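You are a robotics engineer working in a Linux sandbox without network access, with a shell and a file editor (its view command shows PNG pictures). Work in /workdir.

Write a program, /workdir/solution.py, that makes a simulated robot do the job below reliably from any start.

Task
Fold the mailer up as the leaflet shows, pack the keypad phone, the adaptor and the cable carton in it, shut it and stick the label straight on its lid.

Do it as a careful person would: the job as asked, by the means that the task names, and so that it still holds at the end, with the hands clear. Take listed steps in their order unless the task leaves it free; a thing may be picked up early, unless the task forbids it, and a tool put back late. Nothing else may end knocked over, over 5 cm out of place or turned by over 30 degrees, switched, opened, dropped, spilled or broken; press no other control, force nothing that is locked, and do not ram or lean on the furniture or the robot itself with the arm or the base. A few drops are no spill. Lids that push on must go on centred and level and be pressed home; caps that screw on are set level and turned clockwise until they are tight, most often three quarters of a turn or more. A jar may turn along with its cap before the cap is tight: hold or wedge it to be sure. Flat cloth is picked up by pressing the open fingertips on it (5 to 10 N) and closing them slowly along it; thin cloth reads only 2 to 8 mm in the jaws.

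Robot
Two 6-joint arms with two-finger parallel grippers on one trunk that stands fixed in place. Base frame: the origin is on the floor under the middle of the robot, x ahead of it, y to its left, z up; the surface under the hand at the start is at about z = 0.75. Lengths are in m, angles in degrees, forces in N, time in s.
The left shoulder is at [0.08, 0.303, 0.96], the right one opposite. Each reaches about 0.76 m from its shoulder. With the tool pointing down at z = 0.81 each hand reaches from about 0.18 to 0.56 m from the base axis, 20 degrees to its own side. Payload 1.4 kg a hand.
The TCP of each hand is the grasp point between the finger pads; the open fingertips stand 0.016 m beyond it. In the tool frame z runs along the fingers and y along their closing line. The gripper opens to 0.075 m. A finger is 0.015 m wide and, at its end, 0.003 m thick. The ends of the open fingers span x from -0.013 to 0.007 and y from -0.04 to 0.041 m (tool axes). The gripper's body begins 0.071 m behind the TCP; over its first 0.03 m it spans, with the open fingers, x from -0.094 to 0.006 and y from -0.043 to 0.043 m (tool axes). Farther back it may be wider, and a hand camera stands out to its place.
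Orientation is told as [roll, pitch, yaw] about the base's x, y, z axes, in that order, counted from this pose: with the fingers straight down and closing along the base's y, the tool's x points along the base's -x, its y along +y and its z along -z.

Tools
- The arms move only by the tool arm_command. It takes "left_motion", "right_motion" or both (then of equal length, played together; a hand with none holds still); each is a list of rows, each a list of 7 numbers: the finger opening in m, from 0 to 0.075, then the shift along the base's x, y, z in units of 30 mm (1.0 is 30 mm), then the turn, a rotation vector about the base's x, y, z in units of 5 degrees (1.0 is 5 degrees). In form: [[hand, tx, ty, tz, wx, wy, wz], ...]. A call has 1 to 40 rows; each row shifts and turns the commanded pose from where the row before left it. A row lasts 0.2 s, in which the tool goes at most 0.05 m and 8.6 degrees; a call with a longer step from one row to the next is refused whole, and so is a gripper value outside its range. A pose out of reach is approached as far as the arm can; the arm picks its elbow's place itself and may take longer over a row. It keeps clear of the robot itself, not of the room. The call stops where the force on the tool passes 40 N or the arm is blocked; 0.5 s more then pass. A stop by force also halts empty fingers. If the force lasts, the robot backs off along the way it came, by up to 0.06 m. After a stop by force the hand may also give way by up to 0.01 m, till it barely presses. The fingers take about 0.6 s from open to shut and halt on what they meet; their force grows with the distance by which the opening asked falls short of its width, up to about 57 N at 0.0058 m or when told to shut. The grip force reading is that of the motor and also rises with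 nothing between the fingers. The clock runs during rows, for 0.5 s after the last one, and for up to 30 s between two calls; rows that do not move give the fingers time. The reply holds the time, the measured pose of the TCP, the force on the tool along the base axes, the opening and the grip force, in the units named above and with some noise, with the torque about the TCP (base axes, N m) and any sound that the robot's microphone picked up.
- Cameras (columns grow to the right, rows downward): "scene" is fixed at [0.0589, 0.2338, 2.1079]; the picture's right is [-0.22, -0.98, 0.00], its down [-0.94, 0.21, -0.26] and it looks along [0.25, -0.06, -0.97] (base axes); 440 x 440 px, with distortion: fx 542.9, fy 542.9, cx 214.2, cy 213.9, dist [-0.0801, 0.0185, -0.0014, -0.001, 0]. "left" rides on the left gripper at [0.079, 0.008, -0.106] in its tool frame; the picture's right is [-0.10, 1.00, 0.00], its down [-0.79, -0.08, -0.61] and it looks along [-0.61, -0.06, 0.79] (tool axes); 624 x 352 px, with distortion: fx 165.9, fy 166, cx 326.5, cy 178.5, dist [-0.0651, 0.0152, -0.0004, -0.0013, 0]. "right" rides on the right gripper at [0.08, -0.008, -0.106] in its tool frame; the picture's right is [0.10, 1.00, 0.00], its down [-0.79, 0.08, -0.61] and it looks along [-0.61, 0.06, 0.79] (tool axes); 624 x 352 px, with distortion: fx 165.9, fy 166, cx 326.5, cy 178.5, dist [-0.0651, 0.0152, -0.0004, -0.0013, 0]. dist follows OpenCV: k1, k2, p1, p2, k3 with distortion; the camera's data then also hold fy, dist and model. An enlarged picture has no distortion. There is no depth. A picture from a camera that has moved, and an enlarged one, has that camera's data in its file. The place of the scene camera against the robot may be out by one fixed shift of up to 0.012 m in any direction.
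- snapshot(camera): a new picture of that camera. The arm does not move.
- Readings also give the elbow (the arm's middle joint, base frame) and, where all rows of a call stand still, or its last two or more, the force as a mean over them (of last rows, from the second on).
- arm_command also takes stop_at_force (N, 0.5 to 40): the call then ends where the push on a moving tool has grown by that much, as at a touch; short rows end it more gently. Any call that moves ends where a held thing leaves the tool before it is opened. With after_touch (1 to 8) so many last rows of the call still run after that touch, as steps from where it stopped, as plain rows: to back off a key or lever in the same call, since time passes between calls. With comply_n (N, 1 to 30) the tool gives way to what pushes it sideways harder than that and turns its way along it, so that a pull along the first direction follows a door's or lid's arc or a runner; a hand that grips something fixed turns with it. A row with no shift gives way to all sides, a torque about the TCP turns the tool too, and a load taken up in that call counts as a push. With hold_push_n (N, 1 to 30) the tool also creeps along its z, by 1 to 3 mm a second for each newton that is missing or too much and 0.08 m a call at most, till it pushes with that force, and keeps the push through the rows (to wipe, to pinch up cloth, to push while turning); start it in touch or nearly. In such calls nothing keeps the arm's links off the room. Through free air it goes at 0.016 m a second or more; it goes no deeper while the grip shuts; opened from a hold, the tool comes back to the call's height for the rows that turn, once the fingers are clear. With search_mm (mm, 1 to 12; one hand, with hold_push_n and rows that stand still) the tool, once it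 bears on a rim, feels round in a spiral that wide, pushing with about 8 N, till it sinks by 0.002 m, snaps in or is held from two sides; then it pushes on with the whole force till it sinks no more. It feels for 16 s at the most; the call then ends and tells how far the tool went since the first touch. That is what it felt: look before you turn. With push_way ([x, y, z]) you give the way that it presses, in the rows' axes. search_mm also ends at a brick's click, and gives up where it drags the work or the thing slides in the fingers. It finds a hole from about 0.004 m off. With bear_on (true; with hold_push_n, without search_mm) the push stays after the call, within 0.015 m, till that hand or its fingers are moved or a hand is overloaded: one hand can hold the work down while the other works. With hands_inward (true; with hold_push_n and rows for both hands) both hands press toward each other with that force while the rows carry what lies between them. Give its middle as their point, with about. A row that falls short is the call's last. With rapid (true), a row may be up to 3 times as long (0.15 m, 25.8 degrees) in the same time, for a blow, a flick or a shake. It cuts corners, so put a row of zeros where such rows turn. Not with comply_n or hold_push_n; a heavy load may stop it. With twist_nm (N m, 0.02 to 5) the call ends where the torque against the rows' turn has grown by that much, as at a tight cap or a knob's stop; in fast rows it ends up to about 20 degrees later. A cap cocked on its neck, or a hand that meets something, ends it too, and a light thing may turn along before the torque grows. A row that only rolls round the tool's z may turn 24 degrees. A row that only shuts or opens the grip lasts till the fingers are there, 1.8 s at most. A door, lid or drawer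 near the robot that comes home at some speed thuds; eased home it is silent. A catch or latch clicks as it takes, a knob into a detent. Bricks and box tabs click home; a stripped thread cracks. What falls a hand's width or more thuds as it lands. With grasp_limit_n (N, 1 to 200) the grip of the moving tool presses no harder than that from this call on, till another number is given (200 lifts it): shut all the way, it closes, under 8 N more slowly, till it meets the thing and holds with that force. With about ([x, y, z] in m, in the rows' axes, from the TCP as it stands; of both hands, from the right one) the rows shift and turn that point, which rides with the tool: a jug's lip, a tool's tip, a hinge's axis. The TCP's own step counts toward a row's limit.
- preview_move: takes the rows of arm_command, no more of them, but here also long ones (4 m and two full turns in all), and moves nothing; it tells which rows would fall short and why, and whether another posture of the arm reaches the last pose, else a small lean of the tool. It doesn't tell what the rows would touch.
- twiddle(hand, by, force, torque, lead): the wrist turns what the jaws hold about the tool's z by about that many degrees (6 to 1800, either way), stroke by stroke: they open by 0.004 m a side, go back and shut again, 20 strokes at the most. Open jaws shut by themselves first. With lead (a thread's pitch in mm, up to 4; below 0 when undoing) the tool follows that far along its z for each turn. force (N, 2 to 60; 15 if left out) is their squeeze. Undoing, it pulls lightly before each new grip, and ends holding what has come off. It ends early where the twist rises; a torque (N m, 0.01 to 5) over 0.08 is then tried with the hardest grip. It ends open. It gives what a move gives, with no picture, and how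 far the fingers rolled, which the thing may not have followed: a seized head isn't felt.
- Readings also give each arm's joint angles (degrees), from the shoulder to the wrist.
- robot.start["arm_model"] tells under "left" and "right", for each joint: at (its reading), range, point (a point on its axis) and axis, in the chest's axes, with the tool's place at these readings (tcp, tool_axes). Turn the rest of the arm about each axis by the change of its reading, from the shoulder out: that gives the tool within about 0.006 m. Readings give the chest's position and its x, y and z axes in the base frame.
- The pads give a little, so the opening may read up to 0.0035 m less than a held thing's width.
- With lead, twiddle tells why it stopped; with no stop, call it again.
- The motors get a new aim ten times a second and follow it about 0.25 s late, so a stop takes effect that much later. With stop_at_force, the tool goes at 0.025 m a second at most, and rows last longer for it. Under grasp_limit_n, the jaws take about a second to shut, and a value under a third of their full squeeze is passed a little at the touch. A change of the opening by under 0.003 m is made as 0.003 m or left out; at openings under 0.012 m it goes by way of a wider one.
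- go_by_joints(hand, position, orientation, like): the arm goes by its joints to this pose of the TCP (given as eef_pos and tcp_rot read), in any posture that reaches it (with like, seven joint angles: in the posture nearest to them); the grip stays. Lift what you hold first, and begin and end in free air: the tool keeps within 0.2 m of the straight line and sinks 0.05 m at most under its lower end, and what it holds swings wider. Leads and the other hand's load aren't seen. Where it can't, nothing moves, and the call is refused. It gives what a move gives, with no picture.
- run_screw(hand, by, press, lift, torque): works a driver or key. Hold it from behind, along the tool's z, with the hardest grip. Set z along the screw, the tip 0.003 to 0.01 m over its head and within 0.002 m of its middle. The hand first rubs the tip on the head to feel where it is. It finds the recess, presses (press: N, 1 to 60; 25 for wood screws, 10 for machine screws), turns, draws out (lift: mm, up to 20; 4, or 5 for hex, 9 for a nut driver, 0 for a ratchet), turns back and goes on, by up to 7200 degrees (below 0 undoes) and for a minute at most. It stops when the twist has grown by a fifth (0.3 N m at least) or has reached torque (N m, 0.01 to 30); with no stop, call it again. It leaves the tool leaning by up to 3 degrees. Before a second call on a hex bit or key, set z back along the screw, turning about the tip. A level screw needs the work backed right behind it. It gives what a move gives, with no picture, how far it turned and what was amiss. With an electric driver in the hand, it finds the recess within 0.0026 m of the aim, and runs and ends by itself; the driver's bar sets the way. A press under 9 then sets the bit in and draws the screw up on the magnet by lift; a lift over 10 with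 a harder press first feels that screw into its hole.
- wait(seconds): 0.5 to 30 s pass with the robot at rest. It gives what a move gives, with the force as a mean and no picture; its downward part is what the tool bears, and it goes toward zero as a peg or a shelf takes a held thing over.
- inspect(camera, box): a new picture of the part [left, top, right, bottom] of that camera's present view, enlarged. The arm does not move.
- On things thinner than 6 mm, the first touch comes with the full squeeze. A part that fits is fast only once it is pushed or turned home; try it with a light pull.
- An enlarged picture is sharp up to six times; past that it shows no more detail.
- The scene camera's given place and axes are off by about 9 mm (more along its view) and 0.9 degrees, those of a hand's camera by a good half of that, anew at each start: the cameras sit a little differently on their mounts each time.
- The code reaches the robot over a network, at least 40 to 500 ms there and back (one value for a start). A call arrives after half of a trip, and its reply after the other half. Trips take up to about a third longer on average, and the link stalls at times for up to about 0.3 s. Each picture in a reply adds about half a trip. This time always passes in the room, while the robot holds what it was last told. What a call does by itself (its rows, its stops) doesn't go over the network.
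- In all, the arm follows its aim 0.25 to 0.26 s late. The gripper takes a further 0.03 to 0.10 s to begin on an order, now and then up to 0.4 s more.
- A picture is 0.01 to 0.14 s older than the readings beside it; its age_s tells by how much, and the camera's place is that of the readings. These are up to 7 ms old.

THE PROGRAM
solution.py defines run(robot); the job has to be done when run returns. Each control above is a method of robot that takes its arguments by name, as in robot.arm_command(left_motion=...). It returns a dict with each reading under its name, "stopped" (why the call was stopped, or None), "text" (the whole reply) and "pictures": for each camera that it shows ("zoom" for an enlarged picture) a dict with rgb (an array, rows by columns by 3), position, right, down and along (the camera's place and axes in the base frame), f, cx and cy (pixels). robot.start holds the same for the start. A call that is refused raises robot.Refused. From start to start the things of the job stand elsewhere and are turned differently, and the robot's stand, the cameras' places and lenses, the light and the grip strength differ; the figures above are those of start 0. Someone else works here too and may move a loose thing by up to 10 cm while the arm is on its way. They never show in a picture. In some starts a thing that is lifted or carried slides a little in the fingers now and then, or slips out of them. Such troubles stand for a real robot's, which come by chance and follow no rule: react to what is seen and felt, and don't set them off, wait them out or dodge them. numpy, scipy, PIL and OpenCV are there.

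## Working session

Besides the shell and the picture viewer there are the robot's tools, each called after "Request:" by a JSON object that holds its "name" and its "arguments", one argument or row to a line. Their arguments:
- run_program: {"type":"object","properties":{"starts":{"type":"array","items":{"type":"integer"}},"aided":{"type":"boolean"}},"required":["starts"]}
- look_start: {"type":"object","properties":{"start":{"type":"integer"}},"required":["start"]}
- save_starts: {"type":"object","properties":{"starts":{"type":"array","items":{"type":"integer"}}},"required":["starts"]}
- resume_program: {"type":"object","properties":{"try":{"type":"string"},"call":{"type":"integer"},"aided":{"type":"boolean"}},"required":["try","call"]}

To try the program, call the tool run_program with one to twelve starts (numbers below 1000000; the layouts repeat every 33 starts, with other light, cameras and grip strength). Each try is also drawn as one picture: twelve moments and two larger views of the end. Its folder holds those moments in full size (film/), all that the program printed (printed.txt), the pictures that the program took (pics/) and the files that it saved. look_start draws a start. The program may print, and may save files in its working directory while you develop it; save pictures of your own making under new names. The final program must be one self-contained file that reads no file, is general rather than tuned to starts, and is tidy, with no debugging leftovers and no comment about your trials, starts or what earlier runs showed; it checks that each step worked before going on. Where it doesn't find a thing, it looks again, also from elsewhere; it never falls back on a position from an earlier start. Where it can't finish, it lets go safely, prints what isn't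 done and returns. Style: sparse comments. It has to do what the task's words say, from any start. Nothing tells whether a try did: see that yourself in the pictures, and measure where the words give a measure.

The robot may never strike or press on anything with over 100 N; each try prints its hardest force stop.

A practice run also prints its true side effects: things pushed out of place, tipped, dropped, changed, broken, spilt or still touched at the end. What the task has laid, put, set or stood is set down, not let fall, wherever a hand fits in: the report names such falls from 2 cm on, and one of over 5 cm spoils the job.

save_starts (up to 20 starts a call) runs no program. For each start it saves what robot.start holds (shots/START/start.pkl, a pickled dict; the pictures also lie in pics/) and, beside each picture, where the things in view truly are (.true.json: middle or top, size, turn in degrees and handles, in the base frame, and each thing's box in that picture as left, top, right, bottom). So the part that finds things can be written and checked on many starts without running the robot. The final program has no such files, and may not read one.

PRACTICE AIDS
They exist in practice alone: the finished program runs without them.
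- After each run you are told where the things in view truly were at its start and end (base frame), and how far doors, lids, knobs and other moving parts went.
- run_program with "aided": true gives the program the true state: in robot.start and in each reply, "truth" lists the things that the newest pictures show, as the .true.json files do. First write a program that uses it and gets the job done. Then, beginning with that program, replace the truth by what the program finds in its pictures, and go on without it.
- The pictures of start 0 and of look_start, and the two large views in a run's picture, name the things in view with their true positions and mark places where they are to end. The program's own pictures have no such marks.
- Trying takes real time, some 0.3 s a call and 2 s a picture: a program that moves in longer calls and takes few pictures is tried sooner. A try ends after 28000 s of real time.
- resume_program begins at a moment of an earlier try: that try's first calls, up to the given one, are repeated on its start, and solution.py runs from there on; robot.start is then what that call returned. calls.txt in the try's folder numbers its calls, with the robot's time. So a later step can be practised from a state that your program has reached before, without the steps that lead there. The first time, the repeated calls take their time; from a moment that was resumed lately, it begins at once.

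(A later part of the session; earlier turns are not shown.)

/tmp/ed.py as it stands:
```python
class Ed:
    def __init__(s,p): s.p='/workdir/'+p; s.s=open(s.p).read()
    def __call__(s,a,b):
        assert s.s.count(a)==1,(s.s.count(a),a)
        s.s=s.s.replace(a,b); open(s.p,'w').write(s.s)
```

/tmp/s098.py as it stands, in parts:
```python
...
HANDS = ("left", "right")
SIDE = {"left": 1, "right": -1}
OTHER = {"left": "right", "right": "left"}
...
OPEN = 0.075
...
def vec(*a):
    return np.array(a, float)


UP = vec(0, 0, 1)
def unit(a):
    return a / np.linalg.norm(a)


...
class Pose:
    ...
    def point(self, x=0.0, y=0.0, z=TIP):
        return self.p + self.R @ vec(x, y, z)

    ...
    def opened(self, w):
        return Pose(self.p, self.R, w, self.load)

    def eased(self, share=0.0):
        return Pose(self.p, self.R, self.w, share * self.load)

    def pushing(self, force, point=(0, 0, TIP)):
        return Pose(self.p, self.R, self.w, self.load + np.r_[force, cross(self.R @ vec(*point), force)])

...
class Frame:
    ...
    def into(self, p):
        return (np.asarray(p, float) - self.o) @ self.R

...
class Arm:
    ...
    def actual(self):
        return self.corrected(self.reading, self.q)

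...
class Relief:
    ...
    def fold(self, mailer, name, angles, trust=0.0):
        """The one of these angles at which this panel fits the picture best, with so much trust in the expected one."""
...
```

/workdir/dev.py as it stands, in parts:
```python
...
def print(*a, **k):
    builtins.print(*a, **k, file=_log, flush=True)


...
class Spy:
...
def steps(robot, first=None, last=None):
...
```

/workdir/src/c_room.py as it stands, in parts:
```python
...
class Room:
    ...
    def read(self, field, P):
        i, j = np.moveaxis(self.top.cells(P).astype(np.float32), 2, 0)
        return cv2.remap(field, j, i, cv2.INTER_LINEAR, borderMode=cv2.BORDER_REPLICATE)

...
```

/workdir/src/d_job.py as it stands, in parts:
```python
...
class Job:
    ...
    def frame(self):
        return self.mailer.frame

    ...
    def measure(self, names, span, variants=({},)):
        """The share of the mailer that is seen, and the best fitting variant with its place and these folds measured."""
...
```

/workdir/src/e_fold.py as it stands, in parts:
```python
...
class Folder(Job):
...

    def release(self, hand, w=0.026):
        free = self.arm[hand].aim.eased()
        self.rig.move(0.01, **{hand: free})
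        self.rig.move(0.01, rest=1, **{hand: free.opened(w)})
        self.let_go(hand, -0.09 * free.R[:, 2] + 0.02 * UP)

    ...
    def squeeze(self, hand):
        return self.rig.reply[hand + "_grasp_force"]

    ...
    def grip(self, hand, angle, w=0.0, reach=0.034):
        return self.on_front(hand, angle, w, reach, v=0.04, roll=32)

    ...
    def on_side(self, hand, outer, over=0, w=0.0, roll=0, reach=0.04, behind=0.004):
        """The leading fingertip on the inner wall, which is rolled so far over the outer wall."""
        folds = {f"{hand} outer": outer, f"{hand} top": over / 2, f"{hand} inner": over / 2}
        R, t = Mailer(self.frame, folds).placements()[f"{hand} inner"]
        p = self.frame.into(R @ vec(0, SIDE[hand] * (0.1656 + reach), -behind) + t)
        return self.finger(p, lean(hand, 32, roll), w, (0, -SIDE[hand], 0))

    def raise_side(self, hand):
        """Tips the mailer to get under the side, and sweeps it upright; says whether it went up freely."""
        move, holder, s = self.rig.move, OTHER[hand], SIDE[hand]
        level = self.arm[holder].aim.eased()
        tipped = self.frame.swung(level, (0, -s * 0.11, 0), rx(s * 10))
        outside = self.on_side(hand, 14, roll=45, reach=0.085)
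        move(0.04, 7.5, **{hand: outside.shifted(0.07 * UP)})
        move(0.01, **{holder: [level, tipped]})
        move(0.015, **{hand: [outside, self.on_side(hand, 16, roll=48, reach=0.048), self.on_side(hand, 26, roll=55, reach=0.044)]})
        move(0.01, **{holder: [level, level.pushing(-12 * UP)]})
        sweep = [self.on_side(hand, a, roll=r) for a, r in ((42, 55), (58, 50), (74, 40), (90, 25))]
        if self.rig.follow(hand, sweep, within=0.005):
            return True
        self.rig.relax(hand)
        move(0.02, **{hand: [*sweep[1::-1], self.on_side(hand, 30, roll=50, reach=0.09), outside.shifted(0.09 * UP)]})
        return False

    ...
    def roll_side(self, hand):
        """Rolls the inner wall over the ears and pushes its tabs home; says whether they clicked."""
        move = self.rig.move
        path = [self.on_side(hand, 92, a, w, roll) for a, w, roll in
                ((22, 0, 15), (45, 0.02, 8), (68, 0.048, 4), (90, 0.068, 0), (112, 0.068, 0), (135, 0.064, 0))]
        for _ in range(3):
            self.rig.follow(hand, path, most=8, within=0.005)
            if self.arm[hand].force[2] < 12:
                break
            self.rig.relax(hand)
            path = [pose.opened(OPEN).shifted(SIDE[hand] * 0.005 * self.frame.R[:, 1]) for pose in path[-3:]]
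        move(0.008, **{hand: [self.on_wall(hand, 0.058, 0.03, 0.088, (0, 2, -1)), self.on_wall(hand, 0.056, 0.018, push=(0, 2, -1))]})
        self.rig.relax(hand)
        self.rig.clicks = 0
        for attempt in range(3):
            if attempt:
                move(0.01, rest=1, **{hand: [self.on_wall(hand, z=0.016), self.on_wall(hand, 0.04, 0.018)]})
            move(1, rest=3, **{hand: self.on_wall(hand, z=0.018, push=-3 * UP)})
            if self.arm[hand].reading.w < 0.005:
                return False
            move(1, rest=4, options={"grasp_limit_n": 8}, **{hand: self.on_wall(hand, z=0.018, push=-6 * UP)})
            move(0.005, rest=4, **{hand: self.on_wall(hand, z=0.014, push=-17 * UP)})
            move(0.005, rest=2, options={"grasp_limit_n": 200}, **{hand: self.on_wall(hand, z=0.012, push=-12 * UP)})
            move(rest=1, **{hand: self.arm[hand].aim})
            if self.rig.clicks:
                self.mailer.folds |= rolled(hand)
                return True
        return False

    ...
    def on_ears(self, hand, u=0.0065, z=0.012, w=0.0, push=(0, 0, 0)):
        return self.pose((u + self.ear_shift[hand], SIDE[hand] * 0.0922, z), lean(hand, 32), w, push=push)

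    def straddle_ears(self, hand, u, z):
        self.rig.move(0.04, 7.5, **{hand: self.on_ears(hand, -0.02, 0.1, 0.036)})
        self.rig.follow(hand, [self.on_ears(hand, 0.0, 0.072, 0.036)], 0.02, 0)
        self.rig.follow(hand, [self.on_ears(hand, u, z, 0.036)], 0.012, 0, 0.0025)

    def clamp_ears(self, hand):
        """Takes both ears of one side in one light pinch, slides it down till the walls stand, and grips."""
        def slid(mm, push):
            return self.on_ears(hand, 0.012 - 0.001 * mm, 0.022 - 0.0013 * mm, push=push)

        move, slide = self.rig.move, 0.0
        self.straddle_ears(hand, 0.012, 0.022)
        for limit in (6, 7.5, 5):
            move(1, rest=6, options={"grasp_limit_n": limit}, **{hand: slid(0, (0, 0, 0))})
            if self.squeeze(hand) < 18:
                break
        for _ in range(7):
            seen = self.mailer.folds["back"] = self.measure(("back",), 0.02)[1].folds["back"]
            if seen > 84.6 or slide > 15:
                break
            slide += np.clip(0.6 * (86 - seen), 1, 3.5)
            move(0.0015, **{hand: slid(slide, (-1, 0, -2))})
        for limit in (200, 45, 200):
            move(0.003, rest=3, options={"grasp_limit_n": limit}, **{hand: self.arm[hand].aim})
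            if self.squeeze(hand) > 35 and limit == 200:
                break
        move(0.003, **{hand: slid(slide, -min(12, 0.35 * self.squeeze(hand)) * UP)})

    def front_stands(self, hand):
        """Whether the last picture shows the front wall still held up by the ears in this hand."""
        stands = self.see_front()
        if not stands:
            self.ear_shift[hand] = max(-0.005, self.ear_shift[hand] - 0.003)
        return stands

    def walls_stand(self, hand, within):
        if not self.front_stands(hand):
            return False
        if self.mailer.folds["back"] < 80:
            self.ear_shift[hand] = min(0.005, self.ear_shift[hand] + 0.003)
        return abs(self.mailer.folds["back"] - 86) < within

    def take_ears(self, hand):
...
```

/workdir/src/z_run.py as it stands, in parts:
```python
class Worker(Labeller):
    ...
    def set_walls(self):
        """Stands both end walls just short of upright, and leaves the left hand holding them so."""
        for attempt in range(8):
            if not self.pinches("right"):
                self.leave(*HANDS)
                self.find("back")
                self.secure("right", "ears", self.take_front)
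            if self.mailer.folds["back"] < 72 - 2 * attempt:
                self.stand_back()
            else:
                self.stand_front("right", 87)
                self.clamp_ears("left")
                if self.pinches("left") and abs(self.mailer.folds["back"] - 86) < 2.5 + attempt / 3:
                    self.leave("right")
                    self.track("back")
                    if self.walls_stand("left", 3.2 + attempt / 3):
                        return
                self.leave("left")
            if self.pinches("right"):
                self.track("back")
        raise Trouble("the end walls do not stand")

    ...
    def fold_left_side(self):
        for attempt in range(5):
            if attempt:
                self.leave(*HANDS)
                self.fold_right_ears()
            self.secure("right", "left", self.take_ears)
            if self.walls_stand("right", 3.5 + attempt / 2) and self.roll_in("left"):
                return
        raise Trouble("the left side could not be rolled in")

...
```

```bash
cd /workdir; sed -n '428,436p;449,475p' runs/104_start1016/log.txt | cut -c1-170; echo; sed -n '355,372p' runs/104_start1015/log.txt | cut -c1-170; cat build.sh; sed -n '/^def steps/,/^$/p' dev.py; grep -n "ear_shift = " src/*.py; grep -n "ckpt" runs/104_start1020/log.txt
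```

```text
386 follow+5 L[6 79 48] F[-3 0 10] w65 m[5 3 1] -1 lbe=91 lfe=91 liw=95 llwg=2 low=90 lwt=19 rbe=88 rfe=88
387 follow+5 L[6 79 48] F[-4 0 11] w65 m[5 3 1] -1 lbe=91 lfe=91 liw=97 llwg=2 low=90 lwt=18 rbe=88 rfe=88
388 follow+5 L[6 80 47] F[-3 -1 12] w65 m[5 3 1] -1 lbe=91 lfe=91 liw=98 llwg=2 low=90 lwt=18 rbe=88 rfe=88
389 roll_side+11 L[13 81 29] F[-4 -3 18] w57 g9 m[8 7 1] -3 bw=87 lbe=89 lfe=88 liw=103 low=88 lwt=16 rbe=86 rfe=88
390 roll_side+17 L[15 79 28] F[2 -4 -1] w56 g51 m[8 7 1] -3 bw=87 lbe=89 lfe=88 liw=106 low=89 lwt=13 rbe=86 rfe=88
391 roll_side+20 L[14 79 27] F[2 -2 8] w57 g11 m[8 7 1] -3 bw=87 lbe=89 lfe=88 liw=103 low=88 lwt=16 rbe=86 rfe=88
392 roll_side+21 L[8 81 14] F[1 -1 18] w56 g5 m[7 7 1] -3 bw=88 lbe=89 lfe=89 liw=105 low=89 lwt=17 rbe=86 rfe=88
393 roll_side+22 L[11 81 15] F[2 -6 8] w54 g54 m[7 7 1] -3 bw=88 lbe=89 lfe=88 liw=107 low=88 lwt=17 rbe=86 rfe=88
394 roll_side+23 L[11 81 15] F[2 -6 7] w54 g53 m[7 7 1] -3 bw=88 lbe=89 lfe=88 liw=107 low=88 lwt=16 rbe=86 rfe=88
   .roll_side False
   LOOK failed
   .measure 0.27 (0.411 0.094 3) err [ 1 -1  1] -1 t0 {'back': 87.7, 'lid': 0.0} [87.2, 1.1, 50.3]
407 look L[5 91 7] F[2 -5 5] w46 g49 R[3 -84 10] F[-2 1 16] w2 g55 m[3 14 1] -2 bw=87 lbe=89 lfe=88 liw=112 low=88 lwt=24 rbe=84 rfe=85
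409 release+2 L[7 91 9] F[3 -5 -7] w46 g45 m[3 14 1] -2 bw=87 lbe=89 lfe=88 liw=114 low=88 lwt=23 rbe=84 rfe=84
410 release+3 L[7 92 9] F[4 -5 -7] w45 g52 m[3 15 2] -1 bw=87 lbe=89 lfe=89 liw=118 low=89 lwt=19 rbe=84 rfe=84
411 let_go+3 L[-52 139 78] F[10 -1 -22] w45 g51 m[-41 74 48] 9 t16 lbe=90 lfe=89 liw=120 low=89 lwt=19 rbe=73 rfe=76 riw=4 row=4 rwt=4
   ~park l[2 2 4]
413 flatten_s+5 L[-15 60 147] F[-1 1 0] w0 m[22 63 17] -19 t9 bw=89 fw=50 l=-6 rbe=64 rfe=75 rlwg=-9 row=9
414 follow+5 L[1 61 75] F[-2 0 1] w0 m[22 62 17] -19 t9 bw=89 fw=50 lfe=82 l=-6 rbe=64 rfe=75 rlwg=-9 row=9
415 follow+5 L[0 103 73] F[2 -2 -1] w0 m[23 62 16] -19 t9 fw=50 lbe=86 lfe=82 liw=70 low=52 rbe=64 rfe=75 row=9
416 follow+5 L[-1 122 48] F[1 0 0] w0 m[23 62 16] -19 t9 fw=50 lbe=86 lfe=82 liw=70 low=52 rbe=64 rfe=75 row=9
417 follow+5 L[1 149 34] F[0 -1 1] w0 m[23 62 16] -20 t9 fw=50 lbe=86 lfe=79 liw=70 low=32 rbe=64 rfe=75 row=9
418 follow+5 L[10 159 28] F[-1 -3 2] w0 m[26 61 13] -21 t7 fw=43 lbe=86 lfe=45 low=28 lwt=20 rbe=63 rfe=75 row=7
419 follow+5 L[14 170 21] F[-1 -9 7] w0 m[27 60 9] -21 t5 lbe=86 lfe=32 liw=59 low=27 lwt=19 rbe=60 rfe=75 row=5
420 follow+5 L[13 170 20] F[0 -8 7] w0 m[27 60 9] -21 t4 lbe=86 lfe=32 liw=59 low=27 lwt=19 rbe=60 rfe=75 row=4
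421 follow+5 L[12 171 20] F[1 -10 6] w0 m[27 60 9] -21 t4 lbe=86 lfe=32 liw=59 low=27 lwt=19 rbe=59 rfe=75 row=4
422 follow+5 L[12 171 20] F[1 -10 6] w0 m[27 60 9] -21 t4 lbe=86 lfe=32 liw=59 low=27 lwt=19 rbe=59 rfe=75 row=4
423 flatten_s+8 L[13 169 18] F[0 -6 8] w0 m[27 60 8] -21 t4 lbe=86 lfe=33 liw=59 low=28 lwt=19 rbe=58 rfe=75 row=4
424 let_go+3 L[0 193 97] F[0 0 -1] w0 m[26 60 11] -21 t6 lfe=58 liw=56 low=40 lwt=17 rbe=58 rfe=75 rlwg=-8 row=6
425 release+2 R[6 -82 12] F[-1 0 0] w2 g55 m[36 25 6] -18 t2 lfe=59 liw=56 low=40 lwt=17 rbe=68 rfe=75 rlwg=-4 row=2
426 release+3 R[8 -83 15] F[0 -1 -1] w26 m[34 24 1] -17 lfe=59 liw=56 low=40 lwt=17 rbe=69 rfe=75
427 let_go+3 R[-41 -88 112] F[0 0 -1] w26 m[34 24 1] -17 lfe=59 liw=56 low=40 lwt=17 rbe=69 rfe=75
   ~park l[-1 -1  0] r[ 0 -3 -1]
   .measure 0.15 (0.436 0.108 -12) err [ 6 -1  1] -2 t0 {'back': 69.5, 'lid': 0.0} [88.9, -6.2, 43.4]
   .measure 0.14 (0.442 0.107 -13) err [ 0 -2  1] 0 t0 {'back': 91.7, 'lid': 0.0} [88.9, -6.2, 43.4]
   track [410.  79.] 4.1 {'back': 91} False

   LOOK failed
   .measure 0.27 (0.403 -0.040 10) err [-4  1  1] 0 t0 {'back': 88.7, 'lid': 0.0} [84.9, 1.1, 79.5]
334 look L[2 91 6] F[-1 0 6] w8 g52 R[3 -95 6] F[-1 0 14] w2 g52 m[1 1 1] 0 lbe=90 lfe=90 liw=120 low=90 lwt=59 rbe=88 rfe=88
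336 release+2 L[4 89 8] F[1 0 -3] w8 g52 m[1 1 2] 0 lbe=90 lfe=90 liw=120 low=90 lwt=59 rbe=88 rfe=88
337 release+3 L[6 88 14] F[-1 -1 -2] w26 m[1 1 1] 0 lbe=90 lfe=90 liw=117 low=90 lwt=52 rbe=89 rfe=89
338 let_go+3 L[-44 91 111] F[0 0 -3] w26 m[0 1 2] 1 bw=87 fw=80 lfe=88 liw=73 lwt=34 rbe=89 rfe=89
   ~park l[ 0  3 -1]
340 flatten_s+5 L[-17 62 144] F[-1 3 0] w0 m[0 1 1] 1 bw=87 fw=80 liw=73 rbe=89 rfe=89
341 follow+5 L[0 60 75] F[0 0 1] w0 m[0 1 1] 1 lbe=87 lfe=88 liw=73 low=52 lwt=34 rbe=89 rfe=89
342 follow+5 L[0 102 74] F[2 -2 0] w0 m[0 1 1] 1 lbe=87 lfe=88 liw=72 low=32 lwt=33 rbe=89 rfe=89
343 follow+5 L[2 120 51] F[0 0 2] w0 m[0 1 1] 1 lbe=87 lfe=88 liw=81 low=9 lwt=34 rbe=89 rfe=89
344 follow+5 L[8 142 41] F[1 -2 1] w0 m[0 1 1] 1 lbe=87 lfe=88 liw=76 lwt=24 rbe=89 rfe=89
345 follow+5 L[2 176 23] F[1 -2 0] w0 m[0 1 1] 1 lbe=87 lfe=88 liw=35 lwt=11 rbe=89 rfe=89
346 follow+5 L[-1 194 7] F[-2 -3 7] w0 m[0 1 1] 1 fw=80 lfe=88 rbe=89 rfe=89
347 follow+5 L[0 196 8] F[0 -3 2] w0 m[0 1 1] 1 fw=80 lfe=88 rbe=89 rfe=89
348 flatten_s+8 L[-1 196 7] F[0 -1 5] w0 m[0 1 1] 1 fw=80 lfe=88 rbe=89 rfe=89
349 let_go+3 L[0 195 101] F[0 0 0] w0 m[0 1 1] 1 bw=87 fw=80 liw=21 lwt=11 rbe=89 rfe=89
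350 release+2 R[10 -93 12] F[1 0 -2] w2 g52 m[4 1 4] 1 bw=87 fw=80 liw=21 lwt=11 rbe=89 rfe=89
#!/bin/bash
# build.sh final | build.sh [run# ckptname]
cd /workdir
if [ "$1" = final ]; then cat src/*.py > solution.py; python3 -m py_compile solution.py; exit; fi
python3 - "$@" <<'P'
import sys,glob,base64,zlib,pickle
st=''
if len(sys.argv)>2:
    run=sorted(glob.glob("/workdir/runs/"+(sys.argv[1] if "_" in sys.argv[1] else "%03d_*"%int(sys.argv[1]))))[-1]
    raw=open(run+'/ck_%s.pkl'%sys.argv[2],'rb').read(); st=base64.b64encode(zlib.compress(raw)).decode()
    print('resume',run.split('/')[-1],'call',pickle.loads(raw)[0])
src=''.join(open(f).read() for f in sorted(glob.glob('/workdir/src/*.py')))
open('/workdir/solution.py','w').write(src+open('/workdir/dev.py').read()+'\nSTATE=%r\n'%st+open('/workdir/exp.py').read())
P
python3 -m py_compile solution.py
def steps(robot, first=None, last=None):
    j = begin(robot)
    if STATE and j.room and j.mailer.folds['back']: j.track()
    t0 = time.time(); names = [s.__name__ for s in j.steps()]; res = 'all steps'
    for step in j.steps()[names.index(first) if first else 0:names.index(last) + 1 if last else None]:
        try: step()
        except Exception:
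            print('#### FAIL', step.__name__, traceback.format_exc()[-700:]); res = 'exception in ' + step.__name__; break
        print('####', step.__name__, 'call', SPY.n, 't=%.0f' % SPY.clock, 'real %.0f' % (time.time() - t0)); say('####'); ckpt(step.__name__)
        if FAILED.get(step.__name__, bool)(): print('#### ABORT', step.__name__); res = 'bad after ' + step.__name__; break
    builtins.print(res)
    if res != 'all steps':
        try: j.stand_clear()
        except Exception: print('#### extra', traceback.format_exc()[-500:])
    return j
src/d_job.py:24:        self.ear_shift = dict.fromkeys(HANDS, 0.0)
15:== ckpt survey call 21
88:== ckpt make_room call 77
109:== ckpt place_blank call 134
200:== ckpt fold_ends call 211
250:== ckpt fold_left_ears call 250
314:== ckpt fold_right_ears call 297
```

```bash
cd /workdir; cp -r src /tmp/src_104; python3 - <<'E'
exec(open('/workdir/tools/ed.py').read())
r=Ed('src/d_job.py')
r('''        self.ear_shift = dict.fromkeys(HANDS, 0.0)
''','''        self.ear_shift = dict.fromkeys(HANDS, 0.0)
        self.curled = set()
''')
r=Ed('src/e_fold.py')
r('''    def release(self, hand, w=0.026):
        free = self.arm[hand].aim.eased()
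        self.rig.move(0.01, **{hand: free})
        self.rig.move(0.01, rest=1, **{hand: free.opened(w)})
''','''    def release(self, hand, w=0.026):
        free = self.arm[hand].aim.eased()
        self.rig.move(0.01, **{hand: free})
        self.rig.move(0.01, rest=1, **{hand: free.opened(np.clip(self.arm[hand].reading.w + 0.017, w, OPEN))})
''')
r('''        """Tips the mailer to get under the side, and sweeps it upright; says whether it went up freely."""
        move, holder, s = self.rig.move, OTHER[hand], SIDE[hand]
''','''        """Tips the mailer to get under the side, and sweeps it upright; says whether it went up freely.

        A side that has been rolled before curls, and is pushed near the root of its inner wall.
        """
        move, holder, s = self.rig.move, OTHER[hand], SIDE[hand]
        over, reach = (48, 0.012) if hand in self.curled else (0, 0.04)
''')
r('''        move(0.015, **{hand: [outside, self.on_side(hand, 16, roll=48, reach=0.048), self.on_side(hand, 26, roll=55, reach=0.044)]})
''','''        under = [self.on_side(hand, 16, roll=48, reach=0.048), self.on_side(hand, 26, over, roll=55, reach=reach + 0.004)]
        move(0.015, **{hand: [outside, *under]})
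''')
r('''        sweep = [self.on_side(hand, a, roll=r) for a, r in''','''        sweep = [self.on_side(hand, a, over, roll=r, reach=reach) for a, r in''')
r('''(135, 0.064, 0))]
        for _ in range(3):
''','''(135, 0.064, 0))]
        if hand in self.curled:
            path[:4] = [self.on_side(hand, 92, *step) for step in ((60, 0, 14, 0.014), (75, 0.03, 6, 0.022), (92, 0.06, 0, 0.032))]
        self.curled.add(hand)
        for _ in range(3):
''')
s=open('src/e_fold.py').read()
a=s.index('    def clamp_ears(self, hand):'); b=s.index('    def front_stands(self, hand):')
s=s[:a]+'''    def clamp_ears(self):
        """Takes both left ears in one light pinch, slides it till the back wall stands, and grips.

        The right hand rocks the front wall meanwhile, so that the pinch does not stick.
        """
        def slid(far, push=(0, 0, 0)):
            return self.on_ears("left", *(start + far * down)[::2], push=push)

        def gone():
            return (self.frame.into(arm.actual.point()) - self.frame.into(slid(0).point())) @ down

        move, arm, start, down = self.rig.move, self.arm["left"], vec(0.012, 0, 0.022), unit(vec(-1, 0, -1.3))
        self.straddle_ears("left", *start[::2])
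        for attempt in range(4):
            if attempt:
                move(1, rest=3, options={"grasp_limit_n": 200}, left=slid(0).opened(0.008))
            move(1, rest=6, options={"grasp_limit_n": 6}, left=slid(0))
            if self.squeeze("left") < 18:
                break
        for _ in range(9):
            self.mailer.folds["back"] = self.measure(("back",), 0.02)[1].folds["back"]
            lack = 85.8 - self.mailer.folds["back"]
            if abs(lack) < 1.4 or gone() > 0.023:
                break
            move(0.0015, left=slid(gone() + np.clip(0.0009 * lack, -0.0057, 0.0057), 2 * np.sign(lack) * down))
            move(0.002, 2.5, right=[self.grip("right", a).pushing(-12 * UP) for a in (87 - 6 * np.sign(lack), 88)])
        move(0.003, left=slid(gone(), -1.5 * UP))
        far = gone()
        for limit in (200, 45, 200):
            move(0.003, rest=3, options={"grasp_limit_n": limit}, left=arm.aim)
            if self.squeeze("left") > 35 and limit == 200:
                break
        move(0.003, left=slid(far, -min(12, 0.35 * self.squeeze("left")) * UP))

'''+s[b:]
open('src/e_fold.py','w').write(s)
r=Ed('src/e_fold.py')
r('''    def walls_stand(self, hand, within):
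        if not self.front_stands(hand):
            return False
        if self.mailer.folds["back"] < 80:
            self.ear_shift[hand] = min(0.005, self.ear_shift[hand] + 0.003)
        return abs(self.mailer.folds["back"] - 86) < within
''','''    def walls_stand(self, hand, slack):
        """Whether both end walls stand so that the inner wall passes between them and over their ears."""
        if not self.front_stands(hand):
            return False
        back, front = self.mailer.folds["back"], self.relief.fold(self.mailer, "front", range(64, 97, 4))
        if back < 80:
            self.ear_shift[hand] = min(0.005, self.ear_shift[hand] + 0.003)
        return 82.5 - slack < back < 88.9 + slack / 2 and front > 78 - 3 * slack
''')
r=Ed('src/z_run.py')
r('self.clamp_ears("left")','self.clamp_ears()')
r('self.walls_stand("left", 3.2 + attempt / 3)','self.walls_stand("left", attempt / 3)')
r('self.walls_stand("right", 3.5 + attempt / 2)','self.walls_stand("right", attempt / 2)')
E
cp exp.py /tmp/exp_104.py
cat > exp.py <<'E'

LIMIT=[330]
T0=[None]
_note=Spy.note
def note(s,r):
    _note(s,r)
    if T0[0] is None: T0[0]=s.clock
    if s.clock-T0[0]>LIMIT[0] and LIMIT[0]>0:
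        LIMIT[0]=-1; raise RuntimeError('time up')
Spy.note=note
def run(robot):
    ws=Worker.walls_stand
    def once(self,*a):
        self.curled=set(); print('real walls_stand',ws(self,*a)); Worker.walls_stand=ws; return True
    Worker.walls_stand=once
    steps(robot,first='fold_left_side',last='fold_left_side')
E
./build.sh 104_start1020 fold_right_ears; grep -n "release(" src/*.py; grep -n "clamp_ears\|walls_stand" dev.py; sed -n '295,298p' runs/104_start1020/calls.txt | cut -c1-150
```

```text
resume 104_start1020 call 297
src/e_fold.py:30:    def release(self, hand, w=0.026):
src/e_fold.py:40:                self.release(hand)
src/e_fold.py:102:        self.release("right")
src/z_run.py:223:                self.release(hand, min(OPEN, arm.reading.w + 0.025))
295 432.1 s arm_command
296 434.6 s arm_command
297 434.7 s inspect
298 440.0 s arm_command
```

Request:
{"name": "resume_program", "arguments": {
  "try": "104_start1020",
  "call": 297,
  "aided": true
}}

```text
start 1020: the program ran to its end; ended at 780 s after 205 calls; force stops 0; side effects: none; picture: runs/105_start1020/film.png
truly, at the start (base frame, m): mailer middle [0.39, 0.009, 0.751], turned -102.0 degrees; keypad phone middle [0.403, 0.298, 0.758], turned 41.0 degrees; mailer inside top [0.394, 0.009, 0.753], turned -102.0 degrees; adaptor middle [0.518, 0.315, 0.761], turned -96.0 degrees; cable carton middle [0.575, 0.164, 0.759], turned -20.0 degrees; label middle [0.522, -0.275, 0.825], turned -112.0 degrees; mailer left front ear middle [0.333, 0.141, 0.751], turned to -0.0 degrees (shut 90.0, open 0.0); mailer left inner wall middle [0.432, 0.201, 0.751], turned to 0.0 degrees (shut 90.0, open 0.0); mailer left wall top middle [0.425, 0.168, 0.751], turned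 to 0.0 degrees (shut 90.0, open 0.0); mailer right front ear middle [0.284, -0.086, 0.751], turned to -0.0 degrees (shut 90.0, open 0.0); mailer left outer wall middle [0.418, 0.134, 0.751], turned to -0.0 degrees (shut 90.0, open 0.0); mailer right outer wall middle [0.363, -0.115, 0.751], turned to -0.0 degrees (shut 90.0, open 0.0); green lead middle [0.403, 0.401, 0.752]; mailer right wall top middle [0.356, -0.149, 0.751], turned to 0.0 degrees (shut 90.0, open 0.0); mailer front wall middle [0.307, 0.028, 0.751], turned to -0.0 degrees (shut 90.0, open 0.0); mailer right inner wall middle [0.349, -0.183, 0.751], turned to 0.0 degrees (shut 90.0, open 0.0)
truly, at the end (base frame, m): mailer middle [0.399, 0.019, 0.751], turned -92.0 degrees; keypad phone middle [0.623, 0.254, 0.758], turned 74.0 degrees; mailer inside top [0.403, 0.019, 0.753], turned -92.0 degrees; adaptor middle [0.518, 0.315, 0.761], turned -96.0 degrees; cable carton middle [0.429, 0.309, 0.759], turned -91.0 degrees; label middle [0.522, -0.275, 0.825], turned -112.0 degrees; blue lead middle [0.403, 0.513, 0.752]; green lead middle [0.403, 0.401, 0.752]; blue plug middle [0.51, 0.537, 0.754], turned -90.0 degrees; yellow plug middle [0.514, 0.599, 0.755], turned -90.0 degrees; blue plug middle [0.511, 0.489, 0.755], turned -90.0 degrees; green plug middle [0.512, 0.425, 0.756], turned -90.0 degrees; green plug middle [0.512, 0.377, 0.756], turned -90.0 degrees; mailer right inner wall middle [0.393, -0.177, 0.753], turned to 1.0 degrees (shut 90.0, open 0.0); label feeder middle [0.569, -0.294, 0.787], turned -112.0 degrees; mailer right wall top middle [0.394, -0.143, 0.752], turned to 0.9 degrees (shut 90.0, open 0.0)
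truly, parts that move: mailer left front ear turns from 90 (shut) to 0 (open) degrees: -0 at the start, -0 to 172 on the way, 88.1 at the end; mailer left inner wall turns from 90 (shut) to 0 (open) degrees: 0 at the start, 0 to 126 on the way, 25.7 at the end; mailer left wall top turns from 90 (shut) to 0 (open) degrees: 0 at the start, -3.2 to 72 on the way, 10.1 at the end; mailer right front ear turns from 90 (shut) to 0 (open) degrees: -0 at the start, -0 to 172 on the way, 89.3 at the end; mailer left outer wall turns from 90 (shut) to 0 (open) degrees: -0 at the start, -0 to 90.5 on the way, 1.4 at the end; mailer right outer wall turns from 90 (shut) to 0 (open) degrees: -0 at the start, -0.1 to 6.8 on the way, 0.2 at the end; mailer right wall top turns from 90 (shut) to 0 (open) degrees: 0 at the start, -0.9 to 2.2 on the way, 0.9 at the end; mailer front wall turns from 90 (shut) to 0 (open) degrees: -0 at the start, -0 to 99.9 on the way, 49.3 at the end
exception in fold_left_side
```

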